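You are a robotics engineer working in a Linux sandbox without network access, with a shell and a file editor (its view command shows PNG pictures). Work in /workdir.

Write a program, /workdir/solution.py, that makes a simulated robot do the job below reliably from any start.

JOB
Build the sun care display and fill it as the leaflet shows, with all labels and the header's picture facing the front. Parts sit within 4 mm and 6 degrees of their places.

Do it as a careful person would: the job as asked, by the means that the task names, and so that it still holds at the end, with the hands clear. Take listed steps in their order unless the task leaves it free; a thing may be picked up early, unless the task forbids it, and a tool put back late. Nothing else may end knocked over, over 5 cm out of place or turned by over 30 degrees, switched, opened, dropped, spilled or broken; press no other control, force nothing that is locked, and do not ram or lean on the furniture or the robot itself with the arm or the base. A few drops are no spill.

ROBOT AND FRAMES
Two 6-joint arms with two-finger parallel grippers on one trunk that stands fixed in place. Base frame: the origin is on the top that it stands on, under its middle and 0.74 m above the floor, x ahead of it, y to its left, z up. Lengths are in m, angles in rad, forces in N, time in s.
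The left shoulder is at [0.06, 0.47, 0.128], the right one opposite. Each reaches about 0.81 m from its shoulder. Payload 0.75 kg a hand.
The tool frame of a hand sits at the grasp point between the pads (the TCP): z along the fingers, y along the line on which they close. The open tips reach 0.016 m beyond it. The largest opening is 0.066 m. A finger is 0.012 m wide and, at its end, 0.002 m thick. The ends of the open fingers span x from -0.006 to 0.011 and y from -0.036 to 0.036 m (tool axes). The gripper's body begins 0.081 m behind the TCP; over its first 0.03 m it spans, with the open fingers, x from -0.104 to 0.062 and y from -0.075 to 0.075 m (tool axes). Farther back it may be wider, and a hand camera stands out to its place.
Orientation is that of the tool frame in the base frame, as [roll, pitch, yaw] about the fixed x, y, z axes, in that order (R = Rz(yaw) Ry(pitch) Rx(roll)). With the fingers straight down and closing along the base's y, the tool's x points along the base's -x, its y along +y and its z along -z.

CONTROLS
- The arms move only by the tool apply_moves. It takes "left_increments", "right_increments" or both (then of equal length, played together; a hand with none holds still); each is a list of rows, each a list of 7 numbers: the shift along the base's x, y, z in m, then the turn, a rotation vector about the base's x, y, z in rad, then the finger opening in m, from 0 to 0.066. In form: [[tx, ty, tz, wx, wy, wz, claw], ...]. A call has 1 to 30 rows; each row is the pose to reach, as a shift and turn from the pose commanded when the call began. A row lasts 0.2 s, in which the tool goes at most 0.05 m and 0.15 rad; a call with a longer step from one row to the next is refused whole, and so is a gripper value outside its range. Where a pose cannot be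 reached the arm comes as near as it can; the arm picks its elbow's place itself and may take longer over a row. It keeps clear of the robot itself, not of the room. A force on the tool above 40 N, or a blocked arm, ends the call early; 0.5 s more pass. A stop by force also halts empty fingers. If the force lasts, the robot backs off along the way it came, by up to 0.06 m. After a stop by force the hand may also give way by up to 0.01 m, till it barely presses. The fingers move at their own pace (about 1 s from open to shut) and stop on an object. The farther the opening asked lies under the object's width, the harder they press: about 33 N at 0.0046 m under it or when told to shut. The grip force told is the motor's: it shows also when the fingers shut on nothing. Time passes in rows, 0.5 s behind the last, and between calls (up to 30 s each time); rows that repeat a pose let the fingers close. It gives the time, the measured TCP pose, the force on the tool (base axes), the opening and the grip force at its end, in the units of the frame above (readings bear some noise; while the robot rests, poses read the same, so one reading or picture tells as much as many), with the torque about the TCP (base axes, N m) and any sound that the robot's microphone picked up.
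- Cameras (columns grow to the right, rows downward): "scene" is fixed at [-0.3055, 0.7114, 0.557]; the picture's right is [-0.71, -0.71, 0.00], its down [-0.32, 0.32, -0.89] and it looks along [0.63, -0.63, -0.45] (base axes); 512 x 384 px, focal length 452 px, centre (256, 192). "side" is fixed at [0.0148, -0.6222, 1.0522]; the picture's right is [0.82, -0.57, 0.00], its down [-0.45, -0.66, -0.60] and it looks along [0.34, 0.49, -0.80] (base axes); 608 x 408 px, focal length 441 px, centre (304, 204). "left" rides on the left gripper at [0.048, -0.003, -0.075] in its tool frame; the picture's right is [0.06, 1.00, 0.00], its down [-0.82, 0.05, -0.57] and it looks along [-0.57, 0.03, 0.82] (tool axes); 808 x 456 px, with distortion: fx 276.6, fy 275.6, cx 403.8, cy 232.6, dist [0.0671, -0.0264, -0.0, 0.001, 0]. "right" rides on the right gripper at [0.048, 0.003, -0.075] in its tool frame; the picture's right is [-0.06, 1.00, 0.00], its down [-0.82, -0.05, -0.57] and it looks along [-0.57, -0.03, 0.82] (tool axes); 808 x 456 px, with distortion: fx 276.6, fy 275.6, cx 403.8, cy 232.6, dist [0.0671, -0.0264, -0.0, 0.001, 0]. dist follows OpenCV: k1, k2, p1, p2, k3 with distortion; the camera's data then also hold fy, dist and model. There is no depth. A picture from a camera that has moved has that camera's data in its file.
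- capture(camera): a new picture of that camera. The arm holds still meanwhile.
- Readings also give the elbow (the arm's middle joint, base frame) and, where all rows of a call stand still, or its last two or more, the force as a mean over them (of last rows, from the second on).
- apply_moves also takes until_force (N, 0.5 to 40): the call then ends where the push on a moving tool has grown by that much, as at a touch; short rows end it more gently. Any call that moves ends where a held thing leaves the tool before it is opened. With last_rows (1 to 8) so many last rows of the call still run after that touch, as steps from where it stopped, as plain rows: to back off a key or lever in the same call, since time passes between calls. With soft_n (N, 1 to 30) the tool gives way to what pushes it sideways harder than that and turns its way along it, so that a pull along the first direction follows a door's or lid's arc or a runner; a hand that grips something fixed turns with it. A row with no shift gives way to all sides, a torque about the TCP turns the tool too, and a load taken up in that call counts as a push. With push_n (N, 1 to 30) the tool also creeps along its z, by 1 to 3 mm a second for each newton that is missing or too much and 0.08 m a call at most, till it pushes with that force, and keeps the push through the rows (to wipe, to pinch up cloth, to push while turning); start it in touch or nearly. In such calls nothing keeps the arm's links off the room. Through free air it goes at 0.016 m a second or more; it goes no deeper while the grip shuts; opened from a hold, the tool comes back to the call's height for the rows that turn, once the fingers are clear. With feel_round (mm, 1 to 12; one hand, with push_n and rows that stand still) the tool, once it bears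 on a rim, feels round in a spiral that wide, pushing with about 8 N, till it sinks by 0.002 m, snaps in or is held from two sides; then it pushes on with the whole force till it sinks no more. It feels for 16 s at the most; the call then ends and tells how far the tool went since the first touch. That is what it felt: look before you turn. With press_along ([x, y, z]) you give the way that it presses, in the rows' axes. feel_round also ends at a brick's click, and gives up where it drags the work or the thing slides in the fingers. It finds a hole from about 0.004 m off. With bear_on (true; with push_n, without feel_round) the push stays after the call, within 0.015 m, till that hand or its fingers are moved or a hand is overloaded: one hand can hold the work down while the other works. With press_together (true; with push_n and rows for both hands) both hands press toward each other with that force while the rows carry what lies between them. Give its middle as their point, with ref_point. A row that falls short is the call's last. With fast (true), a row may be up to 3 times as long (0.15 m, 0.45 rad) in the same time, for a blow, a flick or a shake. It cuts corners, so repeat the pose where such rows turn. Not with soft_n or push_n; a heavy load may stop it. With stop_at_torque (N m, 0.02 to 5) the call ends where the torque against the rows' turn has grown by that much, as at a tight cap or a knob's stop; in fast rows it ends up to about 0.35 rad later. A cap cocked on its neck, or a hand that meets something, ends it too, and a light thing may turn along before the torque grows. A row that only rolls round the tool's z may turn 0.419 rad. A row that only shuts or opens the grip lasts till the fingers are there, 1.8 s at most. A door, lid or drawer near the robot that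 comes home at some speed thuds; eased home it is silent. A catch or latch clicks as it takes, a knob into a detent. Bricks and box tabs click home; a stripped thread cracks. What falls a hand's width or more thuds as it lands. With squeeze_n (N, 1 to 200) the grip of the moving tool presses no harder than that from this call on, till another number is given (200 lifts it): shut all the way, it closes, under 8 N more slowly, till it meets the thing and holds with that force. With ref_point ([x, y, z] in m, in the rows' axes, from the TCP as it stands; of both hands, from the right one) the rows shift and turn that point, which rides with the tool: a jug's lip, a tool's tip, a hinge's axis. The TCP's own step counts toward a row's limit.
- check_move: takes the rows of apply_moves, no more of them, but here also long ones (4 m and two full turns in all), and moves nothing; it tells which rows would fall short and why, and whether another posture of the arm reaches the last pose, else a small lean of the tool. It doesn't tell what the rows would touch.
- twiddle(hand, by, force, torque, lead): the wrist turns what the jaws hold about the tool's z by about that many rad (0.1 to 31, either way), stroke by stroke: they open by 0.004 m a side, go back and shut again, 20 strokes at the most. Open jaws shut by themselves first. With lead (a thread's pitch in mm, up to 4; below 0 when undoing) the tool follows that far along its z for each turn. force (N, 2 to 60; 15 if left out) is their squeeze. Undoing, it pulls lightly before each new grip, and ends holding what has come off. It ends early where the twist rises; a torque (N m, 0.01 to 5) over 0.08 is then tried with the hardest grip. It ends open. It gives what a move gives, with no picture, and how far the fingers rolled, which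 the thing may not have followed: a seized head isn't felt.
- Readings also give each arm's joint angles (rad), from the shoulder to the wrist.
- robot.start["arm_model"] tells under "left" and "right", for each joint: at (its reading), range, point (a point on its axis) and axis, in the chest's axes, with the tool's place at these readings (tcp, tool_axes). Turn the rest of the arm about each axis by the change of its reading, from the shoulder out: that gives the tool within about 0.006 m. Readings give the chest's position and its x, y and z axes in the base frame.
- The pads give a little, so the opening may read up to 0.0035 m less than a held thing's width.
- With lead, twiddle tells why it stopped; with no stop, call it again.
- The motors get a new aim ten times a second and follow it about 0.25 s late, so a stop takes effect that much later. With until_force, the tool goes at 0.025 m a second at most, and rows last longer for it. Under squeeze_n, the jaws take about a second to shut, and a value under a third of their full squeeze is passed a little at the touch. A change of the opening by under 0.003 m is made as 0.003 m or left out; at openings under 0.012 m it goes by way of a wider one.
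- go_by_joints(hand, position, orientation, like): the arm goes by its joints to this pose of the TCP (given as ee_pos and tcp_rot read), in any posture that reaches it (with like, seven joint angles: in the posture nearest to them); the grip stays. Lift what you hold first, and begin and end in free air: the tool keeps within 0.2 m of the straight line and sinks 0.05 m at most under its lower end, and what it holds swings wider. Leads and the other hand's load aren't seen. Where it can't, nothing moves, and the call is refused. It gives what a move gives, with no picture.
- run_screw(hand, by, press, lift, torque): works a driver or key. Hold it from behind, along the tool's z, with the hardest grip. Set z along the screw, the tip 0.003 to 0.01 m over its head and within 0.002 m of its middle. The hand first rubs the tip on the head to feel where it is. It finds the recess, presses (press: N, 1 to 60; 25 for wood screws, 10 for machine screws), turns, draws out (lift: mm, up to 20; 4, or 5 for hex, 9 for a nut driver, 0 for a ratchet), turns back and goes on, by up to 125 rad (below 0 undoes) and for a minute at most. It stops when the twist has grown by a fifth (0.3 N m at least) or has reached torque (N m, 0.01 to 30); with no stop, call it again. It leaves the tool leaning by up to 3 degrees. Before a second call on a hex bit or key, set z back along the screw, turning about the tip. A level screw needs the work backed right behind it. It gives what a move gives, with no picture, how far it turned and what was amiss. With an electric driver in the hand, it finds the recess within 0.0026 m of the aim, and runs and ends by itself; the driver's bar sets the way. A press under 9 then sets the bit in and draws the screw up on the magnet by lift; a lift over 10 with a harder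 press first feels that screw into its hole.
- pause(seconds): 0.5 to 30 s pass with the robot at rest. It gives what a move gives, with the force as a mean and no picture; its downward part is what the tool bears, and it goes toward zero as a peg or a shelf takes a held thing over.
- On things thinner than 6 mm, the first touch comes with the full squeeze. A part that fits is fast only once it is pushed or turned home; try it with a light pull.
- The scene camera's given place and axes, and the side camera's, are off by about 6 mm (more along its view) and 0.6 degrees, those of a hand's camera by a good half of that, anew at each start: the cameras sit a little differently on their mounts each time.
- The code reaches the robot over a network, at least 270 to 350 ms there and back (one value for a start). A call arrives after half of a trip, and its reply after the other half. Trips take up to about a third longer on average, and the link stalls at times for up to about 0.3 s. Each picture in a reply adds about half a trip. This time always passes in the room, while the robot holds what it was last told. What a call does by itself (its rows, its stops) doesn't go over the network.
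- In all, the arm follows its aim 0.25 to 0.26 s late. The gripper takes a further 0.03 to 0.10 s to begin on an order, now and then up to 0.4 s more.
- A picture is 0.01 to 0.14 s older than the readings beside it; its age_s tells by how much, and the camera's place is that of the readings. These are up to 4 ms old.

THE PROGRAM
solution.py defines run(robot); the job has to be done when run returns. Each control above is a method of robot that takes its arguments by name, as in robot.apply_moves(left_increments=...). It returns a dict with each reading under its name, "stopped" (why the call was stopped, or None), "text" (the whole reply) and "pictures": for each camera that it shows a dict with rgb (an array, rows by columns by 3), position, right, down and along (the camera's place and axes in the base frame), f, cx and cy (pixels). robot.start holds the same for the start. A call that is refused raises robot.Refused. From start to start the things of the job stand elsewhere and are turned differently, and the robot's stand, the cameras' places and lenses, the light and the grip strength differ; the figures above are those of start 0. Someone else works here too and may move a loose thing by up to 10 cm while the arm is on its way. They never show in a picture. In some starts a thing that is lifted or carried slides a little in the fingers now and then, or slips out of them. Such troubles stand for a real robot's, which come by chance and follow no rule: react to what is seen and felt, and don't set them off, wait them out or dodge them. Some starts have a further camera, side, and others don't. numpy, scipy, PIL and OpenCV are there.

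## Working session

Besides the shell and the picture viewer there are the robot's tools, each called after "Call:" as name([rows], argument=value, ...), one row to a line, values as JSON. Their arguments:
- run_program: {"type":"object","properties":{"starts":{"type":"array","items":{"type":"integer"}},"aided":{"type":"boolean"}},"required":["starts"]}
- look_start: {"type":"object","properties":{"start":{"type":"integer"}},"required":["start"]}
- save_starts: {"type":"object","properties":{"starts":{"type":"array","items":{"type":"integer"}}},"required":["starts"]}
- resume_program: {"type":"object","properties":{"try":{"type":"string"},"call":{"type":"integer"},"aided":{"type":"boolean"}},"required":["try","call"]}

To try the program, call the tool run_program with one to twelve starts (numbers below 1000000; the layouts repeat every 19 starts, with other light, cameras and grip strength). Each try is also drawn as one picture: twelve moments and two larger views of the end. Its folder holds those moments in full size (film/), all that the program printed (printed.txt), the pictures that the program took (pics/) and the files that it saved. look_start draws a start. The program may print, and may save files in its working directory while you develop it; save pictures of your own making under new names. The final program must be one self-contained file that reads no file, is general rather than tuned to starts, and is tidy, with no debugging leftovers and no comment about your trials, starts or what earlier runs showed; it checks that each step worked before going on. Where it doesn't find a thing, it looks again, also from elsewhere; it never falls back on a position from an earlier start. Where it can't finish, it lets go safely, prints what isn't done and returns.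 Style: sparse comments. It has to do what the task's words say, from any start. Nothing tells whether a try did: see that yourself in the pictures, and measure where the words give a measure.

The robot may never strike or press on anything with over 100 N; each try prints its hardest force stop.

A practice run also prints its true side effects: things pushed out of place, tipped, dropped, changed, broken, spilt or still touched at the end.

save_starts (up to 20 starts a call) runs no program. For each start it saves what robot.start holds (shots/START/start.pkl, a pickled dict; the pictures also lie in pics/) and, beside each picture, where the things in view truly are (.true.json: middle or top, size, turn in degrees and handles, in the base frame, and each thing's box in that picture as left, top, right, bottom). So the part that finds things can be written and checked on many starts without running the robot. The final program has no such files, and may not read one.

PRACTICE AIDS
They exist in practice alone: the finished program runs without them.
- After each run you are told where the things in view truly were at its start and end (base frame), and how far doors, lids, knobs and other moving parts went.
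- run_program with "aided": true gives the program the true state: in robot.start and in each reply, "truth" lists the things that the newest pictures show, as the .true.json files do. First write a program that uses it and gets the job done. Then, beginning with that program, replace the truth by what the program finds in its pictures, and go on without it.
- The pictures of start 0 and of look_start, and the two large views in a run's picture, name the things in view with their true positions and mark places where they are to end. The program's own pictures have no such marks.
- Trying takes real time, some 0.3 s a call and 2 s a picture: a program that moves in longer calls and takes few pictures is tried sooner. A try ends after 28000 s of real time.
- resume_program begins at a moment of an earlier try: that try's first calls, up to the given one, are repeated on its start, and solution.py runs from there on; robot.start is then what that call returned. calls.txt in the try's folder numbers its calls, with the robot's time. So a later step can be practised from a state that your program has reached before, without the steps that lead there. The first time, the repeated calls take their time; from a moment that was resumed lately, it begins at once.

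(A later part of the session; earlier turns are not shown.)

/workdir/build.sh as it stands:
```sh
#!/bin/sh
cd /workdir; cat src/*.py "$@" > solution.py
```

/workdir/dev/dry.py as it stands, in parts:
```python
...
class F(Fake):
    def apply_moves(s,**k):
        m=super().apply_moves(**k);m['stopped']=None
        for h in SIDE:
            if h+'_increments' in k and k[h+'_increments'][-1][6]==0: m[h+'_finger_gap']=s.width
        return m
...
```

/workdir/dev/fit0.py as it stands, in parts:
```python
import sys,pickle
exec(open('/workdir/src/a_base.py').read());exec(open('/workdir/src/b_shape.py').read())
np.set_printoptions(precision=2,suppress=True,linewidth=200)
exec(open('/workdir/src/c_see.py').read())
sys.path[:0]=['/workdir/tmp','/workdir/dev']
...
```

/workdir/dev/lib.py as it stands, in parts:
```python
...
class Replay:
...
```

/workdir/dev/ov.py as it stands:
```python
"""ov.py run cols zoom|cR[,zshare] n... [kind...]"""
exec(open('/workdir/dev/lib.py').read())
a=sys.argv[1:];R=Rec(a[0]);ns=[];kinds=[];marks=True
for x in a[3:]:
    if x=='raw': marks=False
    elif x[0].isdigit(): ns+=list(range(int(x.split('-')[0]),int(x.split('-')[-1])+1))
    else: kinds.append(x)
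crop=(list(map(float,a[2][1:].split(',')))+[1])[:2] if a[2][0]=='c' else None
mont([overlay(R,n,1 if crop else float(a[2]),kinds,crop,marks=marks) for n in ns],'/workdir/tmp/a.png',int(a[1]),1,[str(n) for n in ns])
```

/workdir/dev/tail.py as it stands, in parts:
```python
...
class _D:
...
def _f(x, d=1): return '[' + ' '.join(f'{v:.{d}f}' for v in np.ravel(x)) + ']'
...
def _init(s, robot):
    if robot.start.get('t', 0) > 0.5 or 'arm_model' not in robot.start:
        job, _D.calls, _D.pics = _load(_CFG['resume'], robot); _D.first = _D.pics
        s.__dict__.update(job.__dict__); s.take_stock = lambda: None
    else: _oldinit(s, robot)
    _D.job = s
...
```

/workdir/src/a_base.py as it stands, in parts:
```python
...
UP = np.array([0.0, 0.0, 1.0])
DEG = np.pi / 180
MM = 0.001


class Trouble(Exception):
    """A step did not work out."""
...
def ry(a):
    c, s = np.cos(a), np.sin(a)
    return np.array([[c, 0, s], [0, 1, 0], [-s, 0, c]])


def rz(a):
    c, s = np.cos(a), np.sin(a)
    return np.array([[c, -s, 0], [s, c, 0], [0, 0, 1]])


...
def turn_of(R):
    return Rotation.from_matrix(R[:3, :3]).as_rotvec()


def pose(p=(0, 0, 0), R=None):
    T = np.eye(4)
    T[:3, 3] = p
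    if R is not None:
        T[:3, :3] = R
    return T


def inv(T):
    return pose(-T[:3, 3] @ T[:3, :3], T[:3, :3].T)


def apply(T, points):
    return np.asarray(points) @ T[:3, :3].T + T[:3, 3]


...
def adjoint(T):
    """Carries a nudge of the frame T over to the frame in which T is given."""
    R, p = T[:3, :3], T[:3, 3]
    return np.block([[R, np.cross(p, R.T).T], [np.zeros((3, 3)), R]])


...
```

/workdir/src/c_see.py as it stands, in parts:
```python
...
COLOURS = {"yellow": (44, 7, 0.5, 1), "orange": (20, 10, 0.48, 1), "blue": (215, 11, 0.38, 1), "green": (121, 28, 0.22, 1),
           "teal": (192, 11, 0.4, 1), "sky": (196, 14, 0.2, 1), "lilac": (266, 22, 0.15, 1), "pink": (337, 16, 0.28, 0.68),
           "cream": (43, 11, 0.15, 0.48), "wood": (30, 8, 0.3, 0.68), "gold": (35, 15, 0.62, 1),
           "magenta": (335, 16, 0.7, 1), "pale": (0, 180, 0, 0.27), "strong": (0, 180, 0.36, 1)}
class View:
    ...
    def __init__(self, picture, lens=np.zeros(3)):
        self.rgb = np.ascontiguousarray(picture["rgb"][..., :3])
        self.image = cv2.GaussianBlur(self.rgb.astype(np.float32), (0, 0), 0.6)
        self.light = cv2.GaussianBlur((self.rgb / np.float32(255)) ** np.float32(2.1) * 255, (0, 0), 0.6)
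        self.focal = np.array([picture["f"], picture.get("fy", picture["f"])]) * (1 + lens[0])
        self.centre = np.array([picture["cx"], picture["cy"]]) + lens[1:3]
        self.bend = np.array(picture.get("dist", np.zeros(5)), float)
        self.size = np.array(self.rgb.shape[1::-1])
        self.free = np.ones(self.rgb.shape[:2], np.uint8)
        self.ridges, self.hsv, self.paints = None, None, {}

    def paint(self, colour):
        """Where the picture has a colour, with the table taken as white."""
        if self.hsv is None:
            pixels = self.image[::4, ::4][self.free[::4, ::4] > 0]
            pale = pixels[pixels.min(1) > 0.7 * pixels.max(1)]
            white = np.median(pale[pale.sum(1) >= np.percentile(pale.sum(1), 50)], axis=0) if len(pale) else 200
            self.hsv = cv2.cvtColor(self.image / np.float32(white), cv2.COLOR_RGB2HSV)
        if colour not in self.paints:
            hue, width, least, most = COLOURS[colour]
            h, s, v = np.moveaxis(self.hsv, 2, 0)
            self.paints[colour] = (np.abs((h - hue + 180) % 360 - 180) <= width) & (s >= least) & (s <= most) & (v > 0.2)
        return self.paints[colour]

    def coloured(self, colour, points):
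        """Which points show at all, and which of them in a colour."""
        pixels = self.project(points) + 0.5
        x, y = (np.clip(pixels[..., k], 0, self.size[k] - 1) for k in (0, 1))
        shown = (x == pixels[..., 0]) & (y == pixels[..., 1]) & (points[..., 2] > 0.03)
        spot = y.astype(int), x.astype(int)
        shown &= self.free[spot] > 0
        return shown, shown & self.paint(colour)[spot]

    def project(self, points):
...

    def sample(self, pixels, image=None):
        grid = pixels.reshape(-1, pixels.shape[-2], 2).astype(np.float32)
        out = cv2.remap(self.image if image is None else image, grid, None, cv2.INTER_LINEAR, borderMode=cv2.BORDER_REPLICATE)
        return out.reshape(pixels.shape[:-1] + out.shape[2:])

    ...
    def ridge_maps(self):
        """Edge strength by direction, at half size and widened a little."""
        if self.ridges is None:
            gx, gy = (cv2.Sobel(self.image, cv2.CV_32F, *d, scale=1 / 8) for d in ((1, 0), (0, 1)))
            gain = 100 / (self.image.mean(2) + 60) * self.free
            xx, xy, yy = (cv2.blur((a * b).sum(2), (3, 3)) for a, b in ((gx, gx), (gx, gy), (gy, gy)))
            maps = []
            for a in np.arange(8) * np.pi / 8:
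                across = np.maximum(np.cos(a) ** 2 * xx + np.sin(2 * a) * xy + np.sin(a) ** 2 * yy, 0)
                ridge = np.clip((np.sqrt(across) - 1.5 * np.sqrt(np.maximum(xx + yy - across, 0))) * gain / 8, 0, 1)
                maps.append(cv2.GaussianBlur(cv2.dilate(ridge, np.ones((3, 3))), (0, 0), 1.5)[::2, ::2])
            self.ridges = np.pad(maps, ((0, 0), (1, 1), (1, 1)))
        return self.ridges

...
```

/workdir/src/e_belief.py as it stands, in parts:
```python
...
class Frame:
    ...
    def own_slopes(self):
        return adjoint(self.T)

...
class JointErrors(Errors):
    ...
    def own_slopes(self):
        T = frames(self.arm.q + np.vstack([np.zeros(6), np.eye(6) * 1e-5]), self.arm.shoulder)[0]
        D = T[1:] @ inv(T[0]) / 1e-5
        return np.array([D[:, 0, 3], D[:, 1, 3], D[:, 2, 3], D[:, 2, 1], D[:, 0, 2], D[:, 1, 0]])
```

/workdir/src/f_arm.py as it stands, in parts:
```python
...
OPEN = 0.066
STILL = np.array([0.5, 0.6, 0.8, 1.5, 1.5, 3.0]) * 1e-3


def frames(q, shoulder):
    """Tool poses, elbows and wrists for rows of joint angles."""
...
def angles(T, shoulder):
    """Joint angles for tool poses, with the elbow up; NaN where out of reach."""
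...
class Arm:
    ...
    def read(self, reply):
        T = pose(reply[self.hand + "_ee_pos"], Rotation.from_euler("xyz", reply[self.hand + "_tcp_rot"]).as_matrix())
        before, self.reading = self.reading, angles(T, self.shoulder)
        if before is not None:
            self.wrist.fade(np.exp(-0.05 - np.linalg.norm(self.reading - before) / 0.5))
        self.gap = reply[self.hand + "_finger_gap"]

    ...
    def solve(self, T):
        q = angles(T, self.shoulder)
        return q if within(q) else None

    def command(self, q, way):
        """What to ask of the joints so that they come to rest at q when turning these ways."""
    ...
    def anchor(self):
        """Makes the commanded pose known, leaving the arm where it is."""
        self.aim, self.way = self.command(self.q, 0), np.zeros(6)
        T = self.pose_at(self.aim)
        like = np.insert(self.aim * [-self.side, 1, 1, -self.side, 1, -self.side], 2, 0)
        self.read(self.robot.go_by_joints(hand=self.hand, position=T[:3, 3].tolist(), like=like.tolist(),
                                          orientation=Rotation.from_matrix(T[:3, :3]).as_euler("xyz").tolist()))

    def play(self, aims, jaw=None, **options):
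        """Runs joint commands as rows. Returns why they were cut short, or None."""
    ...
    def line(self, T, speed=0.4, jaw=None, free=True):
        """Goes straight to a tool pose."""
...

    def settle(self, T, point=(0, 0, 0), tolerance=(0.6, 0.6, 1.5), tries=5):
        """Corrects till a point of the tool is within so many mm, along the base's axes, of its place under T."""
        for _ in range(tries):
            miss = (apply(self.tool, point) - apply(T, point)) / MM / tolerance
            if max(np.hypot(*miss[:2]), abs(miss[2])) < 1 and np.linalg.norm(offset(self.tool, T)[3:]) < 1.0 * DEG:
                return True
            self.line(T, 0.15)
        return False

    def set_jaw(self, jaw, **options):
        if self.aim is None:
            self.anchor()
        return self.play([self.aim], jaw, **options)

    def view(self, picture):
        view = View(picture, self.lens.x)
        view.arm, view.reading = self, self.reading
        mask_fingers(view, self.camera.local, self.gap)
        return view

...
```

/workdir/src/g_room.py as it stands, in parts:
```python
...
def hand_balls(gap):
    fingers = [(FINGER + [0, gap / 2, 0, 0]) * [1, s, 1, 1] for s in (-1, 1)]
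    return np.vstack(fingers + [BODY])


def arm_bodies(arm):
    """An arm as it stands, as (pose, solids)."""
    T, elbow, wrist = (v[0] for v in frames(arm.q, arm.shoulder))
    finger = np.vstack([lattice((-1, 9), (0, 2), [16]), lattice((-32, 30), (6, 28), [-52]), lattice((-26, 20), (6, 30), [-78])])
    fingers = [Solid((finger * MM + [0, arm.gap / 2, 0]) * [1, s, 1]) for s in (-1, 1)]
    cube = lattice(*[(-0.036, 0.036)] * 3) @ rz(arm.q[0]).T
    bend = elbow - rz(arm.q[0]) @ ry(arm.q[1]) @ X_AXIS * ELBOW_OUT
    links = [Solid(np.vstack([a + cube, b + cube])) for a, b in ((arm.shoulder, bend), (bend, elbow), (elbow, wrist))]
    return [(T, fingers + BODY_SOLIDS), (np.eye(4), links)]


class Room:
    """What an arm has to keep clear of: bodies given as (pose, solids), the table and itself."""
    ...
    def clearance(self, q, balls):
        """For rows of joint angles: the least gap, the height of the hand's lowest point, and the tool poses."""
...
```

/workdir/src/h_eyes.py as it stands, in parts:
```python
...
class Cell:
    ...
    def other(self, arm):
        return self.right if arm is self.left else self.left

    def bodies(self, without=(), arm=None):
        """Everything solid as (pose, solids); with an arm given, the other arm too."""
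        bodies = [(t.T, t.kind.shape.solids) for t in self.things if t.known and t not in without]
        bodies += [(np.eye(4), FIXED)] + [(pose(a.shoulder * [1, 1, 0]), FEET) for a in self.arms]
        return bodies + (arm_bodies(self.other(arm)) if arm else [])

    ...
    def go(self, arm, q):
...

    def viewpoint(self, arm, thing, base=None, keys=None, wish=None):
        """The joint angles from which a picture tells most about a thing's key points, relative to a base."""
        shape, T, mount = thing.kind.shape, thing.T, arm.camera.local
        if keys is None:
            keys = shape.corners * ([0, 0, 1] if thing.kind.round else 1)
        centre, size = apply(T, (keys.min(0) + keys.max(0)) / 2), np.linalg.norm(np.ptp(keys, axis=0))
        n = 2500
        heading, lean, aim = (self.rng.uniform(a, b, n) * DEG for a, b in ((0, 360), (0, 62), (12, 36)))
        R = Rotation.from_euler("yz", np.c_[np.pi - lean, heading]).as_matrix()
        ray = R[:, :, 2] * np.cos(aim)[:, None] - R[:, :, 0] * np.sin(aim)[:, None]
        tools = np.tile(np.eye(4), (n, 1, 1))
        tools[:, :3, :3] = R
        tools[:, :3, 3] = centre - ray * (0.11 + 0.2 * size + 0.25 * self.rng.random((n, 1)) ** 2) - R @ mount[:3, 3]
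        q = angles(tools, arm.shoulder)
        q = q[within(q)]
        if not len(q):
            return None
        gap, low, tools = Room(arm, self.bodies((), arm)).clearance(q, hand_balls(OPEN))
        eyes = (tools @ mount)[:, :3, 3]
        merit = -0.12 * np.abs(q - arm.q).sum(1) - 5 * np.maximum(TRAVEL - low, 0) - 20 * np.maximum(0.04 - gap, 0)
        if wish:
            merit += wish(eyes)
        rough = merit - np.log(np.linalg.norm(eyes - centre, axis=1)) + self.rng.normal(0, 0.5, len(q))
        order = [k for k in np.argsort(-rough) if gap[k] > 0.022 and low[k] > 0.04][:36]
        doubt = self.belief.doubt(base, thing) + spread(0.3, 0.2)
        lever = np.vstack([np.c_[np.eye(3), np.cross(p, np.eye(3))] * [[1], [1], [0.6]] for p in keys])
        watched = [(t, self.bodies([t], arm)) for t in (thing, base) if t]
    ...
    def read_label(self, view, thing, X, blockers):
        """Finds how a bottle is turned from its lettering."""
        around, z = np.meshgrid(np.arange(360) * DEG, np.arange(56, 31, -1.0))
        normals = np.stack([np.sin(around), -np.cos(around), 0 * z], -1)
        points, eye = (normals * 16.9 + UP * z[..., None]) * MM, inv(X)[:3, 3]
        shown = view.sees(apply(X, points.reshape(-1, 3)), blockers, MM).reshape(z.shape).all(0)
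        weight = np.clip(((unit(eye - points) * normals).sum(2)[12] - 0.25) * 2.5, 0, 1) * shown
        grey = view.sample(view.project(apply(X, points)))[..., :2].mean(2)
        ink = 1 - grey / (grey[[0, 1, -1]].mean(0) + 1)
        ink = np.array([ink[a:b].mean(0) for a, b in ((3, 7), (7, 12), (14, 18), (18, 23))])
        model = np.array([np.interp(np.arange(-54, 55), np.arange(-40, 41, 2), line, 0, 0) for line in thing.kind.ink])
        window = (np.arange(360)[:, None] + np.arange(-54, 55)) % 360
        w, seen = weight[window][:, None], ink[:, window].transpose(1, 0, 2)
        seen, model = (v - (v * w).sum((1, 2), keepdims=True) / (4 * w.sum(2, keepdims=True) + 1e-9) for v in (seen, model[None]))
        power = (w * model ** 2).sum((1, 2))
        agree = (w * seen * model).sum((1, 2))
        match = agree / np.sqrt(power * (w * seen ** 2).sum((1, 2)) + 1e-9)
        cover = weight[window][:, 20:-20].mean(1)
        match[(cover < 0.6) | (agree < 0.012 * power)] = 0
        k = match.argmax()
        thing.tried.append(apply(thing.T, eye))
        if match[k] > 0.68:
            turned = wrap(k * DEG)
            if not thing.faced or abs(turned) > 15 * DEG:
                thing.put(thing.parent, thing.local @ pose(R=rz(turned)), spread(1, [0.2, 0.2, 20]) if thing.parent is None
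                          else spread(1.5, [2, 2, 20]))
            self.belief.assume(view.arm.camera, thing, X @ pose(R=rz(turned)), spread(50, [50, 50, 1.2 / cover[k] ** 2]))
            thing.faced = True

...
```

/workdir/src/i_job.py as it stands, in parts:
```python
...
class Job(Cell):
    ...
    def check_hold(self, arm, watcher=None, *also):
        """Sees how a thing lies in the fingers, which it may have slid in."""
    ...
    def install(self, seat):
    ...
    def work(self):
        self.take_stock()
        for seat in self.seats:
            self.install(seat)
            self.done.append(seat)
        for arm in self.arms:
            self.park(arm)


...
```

```bash
cd /workdir && python3 - <<'E'
import re
s=open('src/i_job.py').read()
s=s.replace("""        for seat in self.seats:
            self.install(seat)
""","""        for seat in self.seats[len(self.done):]:
            self.install(seat)
""")
open('src/i_job.py','w').write(s)
E
cat > tmp/exp1.py <<'E'
def _insert(self, arm, seat, local):
    thing, parent, watcher = seat.thing, seat.parent, self.other(arm)
    keys = thing.kind.shape.corners
    def tool(h, x=0, y=0): return parent.T @ local @ pose([x*MM, y*MM, seat.depth + h*MM]) @ inv(thing.local)
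    def miss(): return _f((apply(inv(parent.T @ local) @ thing.T, [0,0,0]) - seat.depth * UP)/MM) + ' F' + _f(_D.last[arm.hand+'_contact_force'],0)
    def measure(*arms): return [self.check_hold(arm, a, parent)[0] for a in arms]
    self.go(arm, arm.solve(tool(14))); measure(arm)
    self.go(watcher, self.viewpoint(watcher, thing, parent, keys)); measure(watcher)
    for over in (3, 7):
        for axis in (0, 1):
            arm.line(tool(6, 0, 6), .15); arm.settle(tool(3, 0, 6), thing.local[:3,3], tries=2)
            arm.line(tool(-over, 0, 6), .06, free=False); print('over', over, 'axis', axis, miss())
            for d in (2, 4, 7, 0, -2):
                arm.line(tool(-over, d*(axis==0), 6+d*(axis==1)), .06, free=False); a = miss()
                if d in (7, -2): measure(watcher, arm); a += ' seen ' + miss()
                print('  ', d, a)
    for dx, dy in ((1.5, 1.5), (-1, -2.5)):
        arm.line(tool(6, dx, dy), .15, free=False); measure(watcher, arm); arm.settle(tool(2, dx, dy), thing.local[:3,3], tries=3); print('start', miss())
        m = arm.robot.apply_moves(**{arm.hand + '_increments': [[0,0,0,0,0,0,0]]*5}, push_n=8, feel_round=5, press_along=[0,0,-1]); arm.read(m)
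        print(m['stopped'], [l for l in m['text'].split('\n') if not l.startswith(('left_','right_','chest'))], miss()); measure(watcher, arm); print(miss())
        arm.anchor()
    raise _Stop
Job.insert = _insert
E
echo '{"upto":1,"resume":"/workdir/runs/009_start4/ck_38.pkl"}' > tmp/cfg.json; ./build.sh dev/tail.py tmp/exp1.py; ls runs/009_start4
```

```text
calls.txt
ck_38.pkl
ck_89.pkl
film
film.png
log.txt
pics
printed.txt
rec.pkl
solution.py
```

Call:
resume_program(try="009_start4", call=38, aided=true)

```text
start 4: the program ran to its end; ended at 83 s after 0 calls; force stops 0; side effects: none; picture: runs/010_start4/film.png
truly, at the start (base frame, m): shelf support middle [0.213, 0.512, 0.044], turned -75.0 degrees; shelf support middle [0.229, 0.454, 0.044], turned -75.0 degrees; display shelf middle [0.282, -0.343, 0.007], turned -91.0 degrees; header board middle [0.615, 0.17, 0.108], turned -71.0 degrees; sun topper middle [0.253, 0.362, 0.04], turned -75.0 degrees; yellow tester tube middle [0.175, -0.31, 0.056], turned -151.0 degrees; orange tester tube middle [0.4, -0.137, 0.056], turned 50.0 degrees; blue tester tube middle [0.208, -0.123, 0.056], turned -52.0 degrees; green tester bottle middle [0.503, -0.242, 0.044], turned 134.0 degrees; white tester bottle middle [0.427, -0.382, 0.044], turned 96.0 degrees; cooling mask carton middle [0.434, -0.314, 0.041], turned 164.0 degrees; lip balm stick middle [0.486, -0.385, 0.035], turned 139.0 degrees; lip balm stick middle [0.437, -0.22, 0.035], turned 163.0 degrees; display plinth middle [0.335, 0.08, 0.013], turned -90.0 degrees; slotted board holder middle [0.618, 0.172, 0.011], turned -71.0 degrees; slotted part holder middle [0.237, 0.425, 0.011], turned -75.0 degrees
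truly, at the end (base frame, m): shelf support middle [0.213, 0.512, 0.044], turned -75.0 degrees; shelf support middle [0.229, 0.454, 0.044], turned -75.0 degrees; display shelf middle [0.282, -0.343, 0.007], turned -91.0 degrees; header board middle [0.615, 0.17, 0.108], turned -71.0 degrees; sun topper middle [0.253, 0.362, 0.04], turned -75.0 degrees; yellow tester tube middle [0.175, -0.31, 0.056], turned -151.0 degrees; orange tester tube middle [0.4, -0.137, 0.056], turned 50.0 degrees; blue tester tube middle [0.208, -0.123, 0.056], turned -52.0 degrees; green tester bottle middle [0.503, -0.242, 0.044], turned 134.0 degrees; white tester bottle middle [0.427, -0.382, 0.044], turned 96.0 degrees; cooling mask carton middle [0.434, -0.314, 0.041], turned 164.0 degrees; lip balm stick middle [0.486, -0.385, 0.035], turned 139.0 degrees; lip balm stick middle [0.437, -0.22, 0.035], turned 163.0 degrees; slotted part holder middle [0.237, 0.425, 0.011], turned -75.0 degrees
CRASH AttributeError("Can't get local object '_init.<locals>.<lambda>'") run/run/work/_install/_save
calls 38 pics 15 t 0 cpu 0 done 0
```

```bash
cd /workdir && sed -i 's/s.take_stock = lambda: None/Job.take_stock = lambda s: None/' dev/tail.py && ./build.sh dev/tail.py tmp/exp1.py
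```

```text
(no output)
```

Call:
resume_program(try="009_start4", call=38, aided=true)

```text
start 4: the program ran to its end; ended at 266 s after 85 calls; force stops 0; side effects: ds cheek0 is still touched; picture: runs/011_start4/film.png
truly, at the start (base frame, m): shelf support middle [0.213, 0.512, 0.044], turned -75.0 degrees; shelf support middle [0.229, 0.454, 0.044], turned -75.0 degrees; display shelf middle [0.282, -0.343, 0.007], turned -91.0 degrees; header board middle [0.615, 0.17, 0.108], turned -71.0 degrees; sun topper middle [0.253, 0.362, 0.04], turned -75.0 degrees; yellow tester tube middle [0.175, -0.31, 0.056], turned -151.0 degrees; orange tester tube middle [0.4, -0.137, 0.056], turned 50.0 degrees; blue tester tube middle [0.208, -0.123, 0.056], turned -52.0 degrees; green tester bottle middle [0.503, -0.242, 0.044], turned 134.0 degrees; white tester bottle middle [0.427, -0.382, 0.044], turned 96.0 degrees; cooling mask carton middle [0.434, -0.314, 0.041], turned 164.0 degrees; lip balm stick middle [0.486, -0.385, 0.035], turned 139.0 degrees; lip balm stick middle [0.437, -0.22, 0.035], turned 163.0 degrees; display plinth middle [0.335, 0.08, 0.013], turned -90.0 degrees; slotted board holder middle [0.618, 0.172, 0.011], turned -71.0 degrees; slotted part holder middle [0.237, 0.425, 0.011], turned -75.0 degrees
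truly, at the end (base frame, m): shelf support middle [0.361, -0.036, 0.048], turned 91.0 degrees; shelf support middle [0.229, 0.454, 0.044], turned -75.0 degrees; display shelf middle [0.282, -0.343, 0.007], turned -91.0 degrees; header board middle [0.615, 0.17, 0.108], turned -71.0 degrees; sun topper middle [0.253, 0.362, 0.04], turned -75.0 degrees; yellow tester tube middle [0.175, -0.31, 0.056], turned -151.0 degrees; orange tester tube middle [0.4, -0.137, 0.056], turned 50.0 degrees; blue tester tube middle [0.208, -0.123, 0.056], turned -52.0 degrees; green tester bottle middle [0.503, -0.242, 0.044], turned 134.0 degrees; white tester bottle middle [0.427, -0.382, 0.044], turned 96.0 degrees; cooling mask carton middle [0.434, -0.314, 0.041], turned 164.0 degrees; lip balm stick middle [0.486, -0.385, 0.035], turned 139.0 degrees; lip balm stick middle [0.437, -0.22, 0.035], turned 163.0 degrees; display plinth middle [0.334, 0.081, 0.013], turned -90.0 degrees; slotted board holder middle [0.618, 0.172, 0.011], turned -71.0 degrees; leaflet middle [0.664, -0.27, 0.133], turned -90.0 degrees
over 3 axis 0 [-0.2 6.6 -0.6] F[8 -16 2]
   2 [1.4 7.3 -0.5] F[5 -14 0]
   4 [2.5 6.5 -0.9] F[8 -17 2]
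   7 [5.5 6.2 -0.9] F[6 -16 2] seen [6.5 6.7 -0.4] F[6 -16 2]
   0 [0.1 7.2 -0.3] F[-7 16 -1]
   -2 [-1.5 6.6 -0.4] F[-4 9 1] seen [-2.0 6.5 -0.4] F[-4 9 1]
over 3 axis 1 [0.8 6.6 -0.5] F[-0 -0 6]
   2 [0.1 6.5 -0.3] F[-6 11 -1]
   4 [-1.3 9.1 -0.4] F[-7 16 -2]
   7 [-1.4 12.6 -0.5] F[-6 16 -2] seen [-1.1 12.8 -0.2] F[-6 16 -2]
   0 [-0.0 7.5 0.0] F[7 -18 2]
   -2 [-0.0 5.4 -0.1] F[6 -17 2] seen [-0.4 5.4 -0.2] F[6 -17 2]
over 7 axis 0 [-0.8 6.9 -0.7] F[2 -8 14]
   2 [2.0 6.6 -0.2] F[-1 6 -2]
   4 [1.9 6.7 -0.4] F[1 -3 11]
   7 [1.6 6.8 -0.5] F[2 3 8] seen [2.5 6.8 -0.2] F[2 3 8]
   0 [-0.3 8.6 -0.1] F[-5 11 3]
   -2 [-2.6 9.2 -0.1] F[-4 5 4] seen [-2.8 9.3 0.0] F[-4 5 4]
over 7 axis 1 [-1.1 8.5 -0.3] F[1 -6 14]
   2 [-1.0 8.3 -0.2] F[-5 10 3]
   4 [-1.7 10.5 -0.3] F[-6 15 3]
   7 [-1.5 12.0 -0.0] F[-4 10 4] seen [-1.3 12.1 0.1] F[-4 10 4]
   0 [-0.3 9.4 -0.2] F[7 -15 3]
   -2 [-0.8 8.2 0.3] F[4 -13 2] seen [-0.8 7.5 0.0] F[4 -13 2]
start [1.8 2.0 2.7] F[2 -4 -2]
None ['t: 231.8', "left joints allow a turn about the tool's z of: [1.047, -4.887]", 'the left tool went since the first touch: [0.0076, -0.0019, -0.0013]'] [-8.9 8.5 -0.6] F[-3 13 8]
[-7.1 8.9 -0.0] F[-3 13 8]
start [-0.5 -1.4 2.2] F[-4 9 -0]
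None ['t: 262.7', "left joints allow a turn about the tool's z of: [1.222, -4.712]", 'the left tool went since the first touch: [-0.0027, 0.0021, -0.0009]'] [1.2 -1.8 -14.3] F[-0 12 6]
[1.1 -0.9 -13.6] F[-0 12 6]
calls 123 pics 45 t 266 cpu 14 done 0
```

```bash
cd /workdir
python3 - <<'E'
s=open('src/f_arm.py').read()
a=s.index('    def settle(self');b=s.index('    def set_jaw')
s=s[:a]+'''    def creep(self, steps):
        """Turns the joints on by small steps from their last command, taking up the slack of those that turn back."""
        aims = [self.aim]
        for step in steps:
            way = np.where(np.abs(step) > 1e-5, np.sign(step), self.way)
            aims.append(aims[-1] + step + self.command(self.q, way) - self.command(self.q, self.way))
            self.way = way
        return self.play(aims[1:])

    def jacobian(self, point):
        """How a point of the tool shifts and turns, in the base's axes, with each joint."""
        return adjoint(pose(-apply(self.tool, point))) @ self.bias.own_slopes()

    def step_for(self, move, point, tolerance):
        """The joint step that makes a small move most surely, leaving stiff joints still where others will do."""
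        scale = 1 / (np.array(tolerance) * UNITS)
        J = scale[:, None] * self.jacobian(point)
        parts = J * SUBSETS[:, None]
        steps = np.linalg.solve(parts.transpose(0, 2, 1) @ parts + np.eye(6) / 0.1 ** 2, (scale * move @ parts)[..., None])[..., 0]
        jitter = JITTER * SUBSETS * np.where(np.sign(steps) == self.way, 0.4, 1)
        return steps[(((steps @ J.T - scale * move) ** 2).sum(1) + jitter ** 2 @ (J ** 2).sum(0)).argmin()]

    def miss(self, T, point):
        return np.r_[apply(T, point) - apply(self.tool, point), turn_of(T @ inv(self.tool))]

    def settle(self, T, point, tolerance, tries=5):
        """Corrects till a point of the tool is within a tolerance (mm and degrees, base axes) of its place under T."""
        for _ in range(tries):
            miss = self.miss(T, point)
            step = self.step_for(miss, point, tolerance)
            if np.abs(miss / UNITS / tolerance).max() < 1 or not step.any():
                return
            n = 2 + int(np.abs(step).max() / 0.015)
            if self.creep([step / n] * n):
                raise Trouble("the hand met something")

'''+s[b:]
s=s.replace('''STILL = np.array([0.5, 0.6, 0.8, 1.5, 1.5, 3.0]) * 1e-3
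''','''STILL = np.array([0.5, 0.6, 0.8, 1.5, 1.5, 3.0]) * 1e-3
JITTER = np.array([1.0, 2.5, 2.5, 1.5, 1.5, 1.5]) * 1e-3
SUBSETS = np.array(list(np.ndindex(*[2] * 6)))
''')
open('src/f_arm.py','w').write(s)
s=open('src/a_base.py').read()
s=s.replace("MM = 0.001\n","MM = 0.001\nUNITS = np.repeat([MM, DEG], 3)\n")
open('src/a_base.py','w').write(s)

s=open('src/c_see.py').read()
a=s.index('        self.image = cv2.Gauss');b=s.index('        self.light =')
s=s[:a]+s[b:]
s=s.replace("self.ridges, self.hsv, self.paints = None, None, {}","self.ridges, self.paints = None, None")
a=s.index('    def paint(self');b=s.index('    def coloured')
s=s[:a]+'''    def smooth(self):
        return cv2.GaussianBlur(self.rgb.astype(np.float32), (0, 0), 0.6)

    def paint_map(self):
        """For each pixel one bit per colour, with the table taken as white."""
        if self.paints is None:
            image = self.smooth()
            pixels = image[::4, ::4][self.free[::4, ::4] > 0]
            pale = pixels[pixels.min(1) > 0.7 * pixels.max(1)]
            white = np.median(pale[pale.sum(1) >= np.median(pale.sum(1))], axis=0) if len(pale) else 200
            h, s, v = cv2.split(cv2.cvtColor(image / np.float32(white), cv2.COLOR_RGB2HSV))
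            self.paints = np.zeros(h.shape, np.uint16)
            for bit, (hue, width, least, most) in enumerate(COLOURS.values()):
                inside = (np.abs(np.abs(h - hue) - 180) >= 180 - width) & (s >= least) & (s <= most) & (v > 0.2)
                self.paints |= inside.astype(np.uint16) << bit
        return self.paints

'''+s[b:]
s=s.replace("return shown, shown & self.paint(colour)[spot]","return shown, shown & (self.paint_map()[spot] >> list(COLOURS).index(colour) & 1 > 0)")
s=s.replace("def sample(self, pixels, image=None):","def sample(self, pixels, image):").replace("self.image if image is None else image","image")
s=s.replace('''            gx, gy = (cv2.Sobel(self.image, cv2''','''            image = self.smooth()
            gx, gy = (cv2.Sobel(image, cv2''').replace("self.image.mean(2)","image.mean(2)")
open('src/c_see.py','w').write(s)
s=open('src/h_eyes.py').read()
s=s.replace("view.sample(view.project(apply(X, points)))","view.sample(view.project(apply(X, points)), view.smooth())")
s=s.replace('''    def viewpoint(self, arm, thing, base=None, keys=None, wish=None):''','''    def viewpoint(self, arm, thing, base=None, keys=None, wish=None, avoid=()):''')
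s=s.replace("Room(arm, self.bodies((), arm)).clearance(q, hand_balls(OPEN))\n        eyes","Room(arm, [*self.bodies((), arm), *avoid]).clearance(q, hand_balls(OPEN))\n        eyes")
s=s.replace('''    def bodies(self, without=(), arm=None):
        """Everything solid as (pose, solids); with an arm given, the other arm too."""
        bodies = [(t.T, t.kind.shape.solids) for t in self.things if t.known and t not in without]
''','''    def bodies(self, without=(), arm=None, moved=None):
        """Everything solid as (pose, solids); with an arm given, the other arm too."""
        bodies = [((moved or {}).get(t, t.T), t.kind.shape.solids) for t in self.things if t.known and t not in without]
''')
open('src/h_eyes.py','w').write(s)
s=open('src/g_room.py').read()
s=s.replace('''def arm_bodies(arm):
    """An arm as it stands, as (pose, solids)."""
    T, elbow, wrist = (v[0] for v in frames(arm.q, arm.shoulder))
''','''def arm_bodies(arm, q=None):
    """An arm as (pose, solids), as it stands or at other joint angles."""
    q = arm.q if q is None else q
    T, elbow, wrist = (v[0] for v in frames(q, arm.shoulder))
''').replace("rz(arm.q[0])","rz(q[0])").replace("ry(arm.q[1])","ry(q[1])")
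open('src/g_room.py','w').write(s)
E
sed -n '1,/# ---- choosing a grip/p' src/i_job.py > tmp/i_head.py; grep -n "" tmp/i_head.py | tail -3
```

```text
119:        raise Trouble(f"the {thing.kind.name} cannot be made out")
120:
121:    # ---- choosing a grip
```

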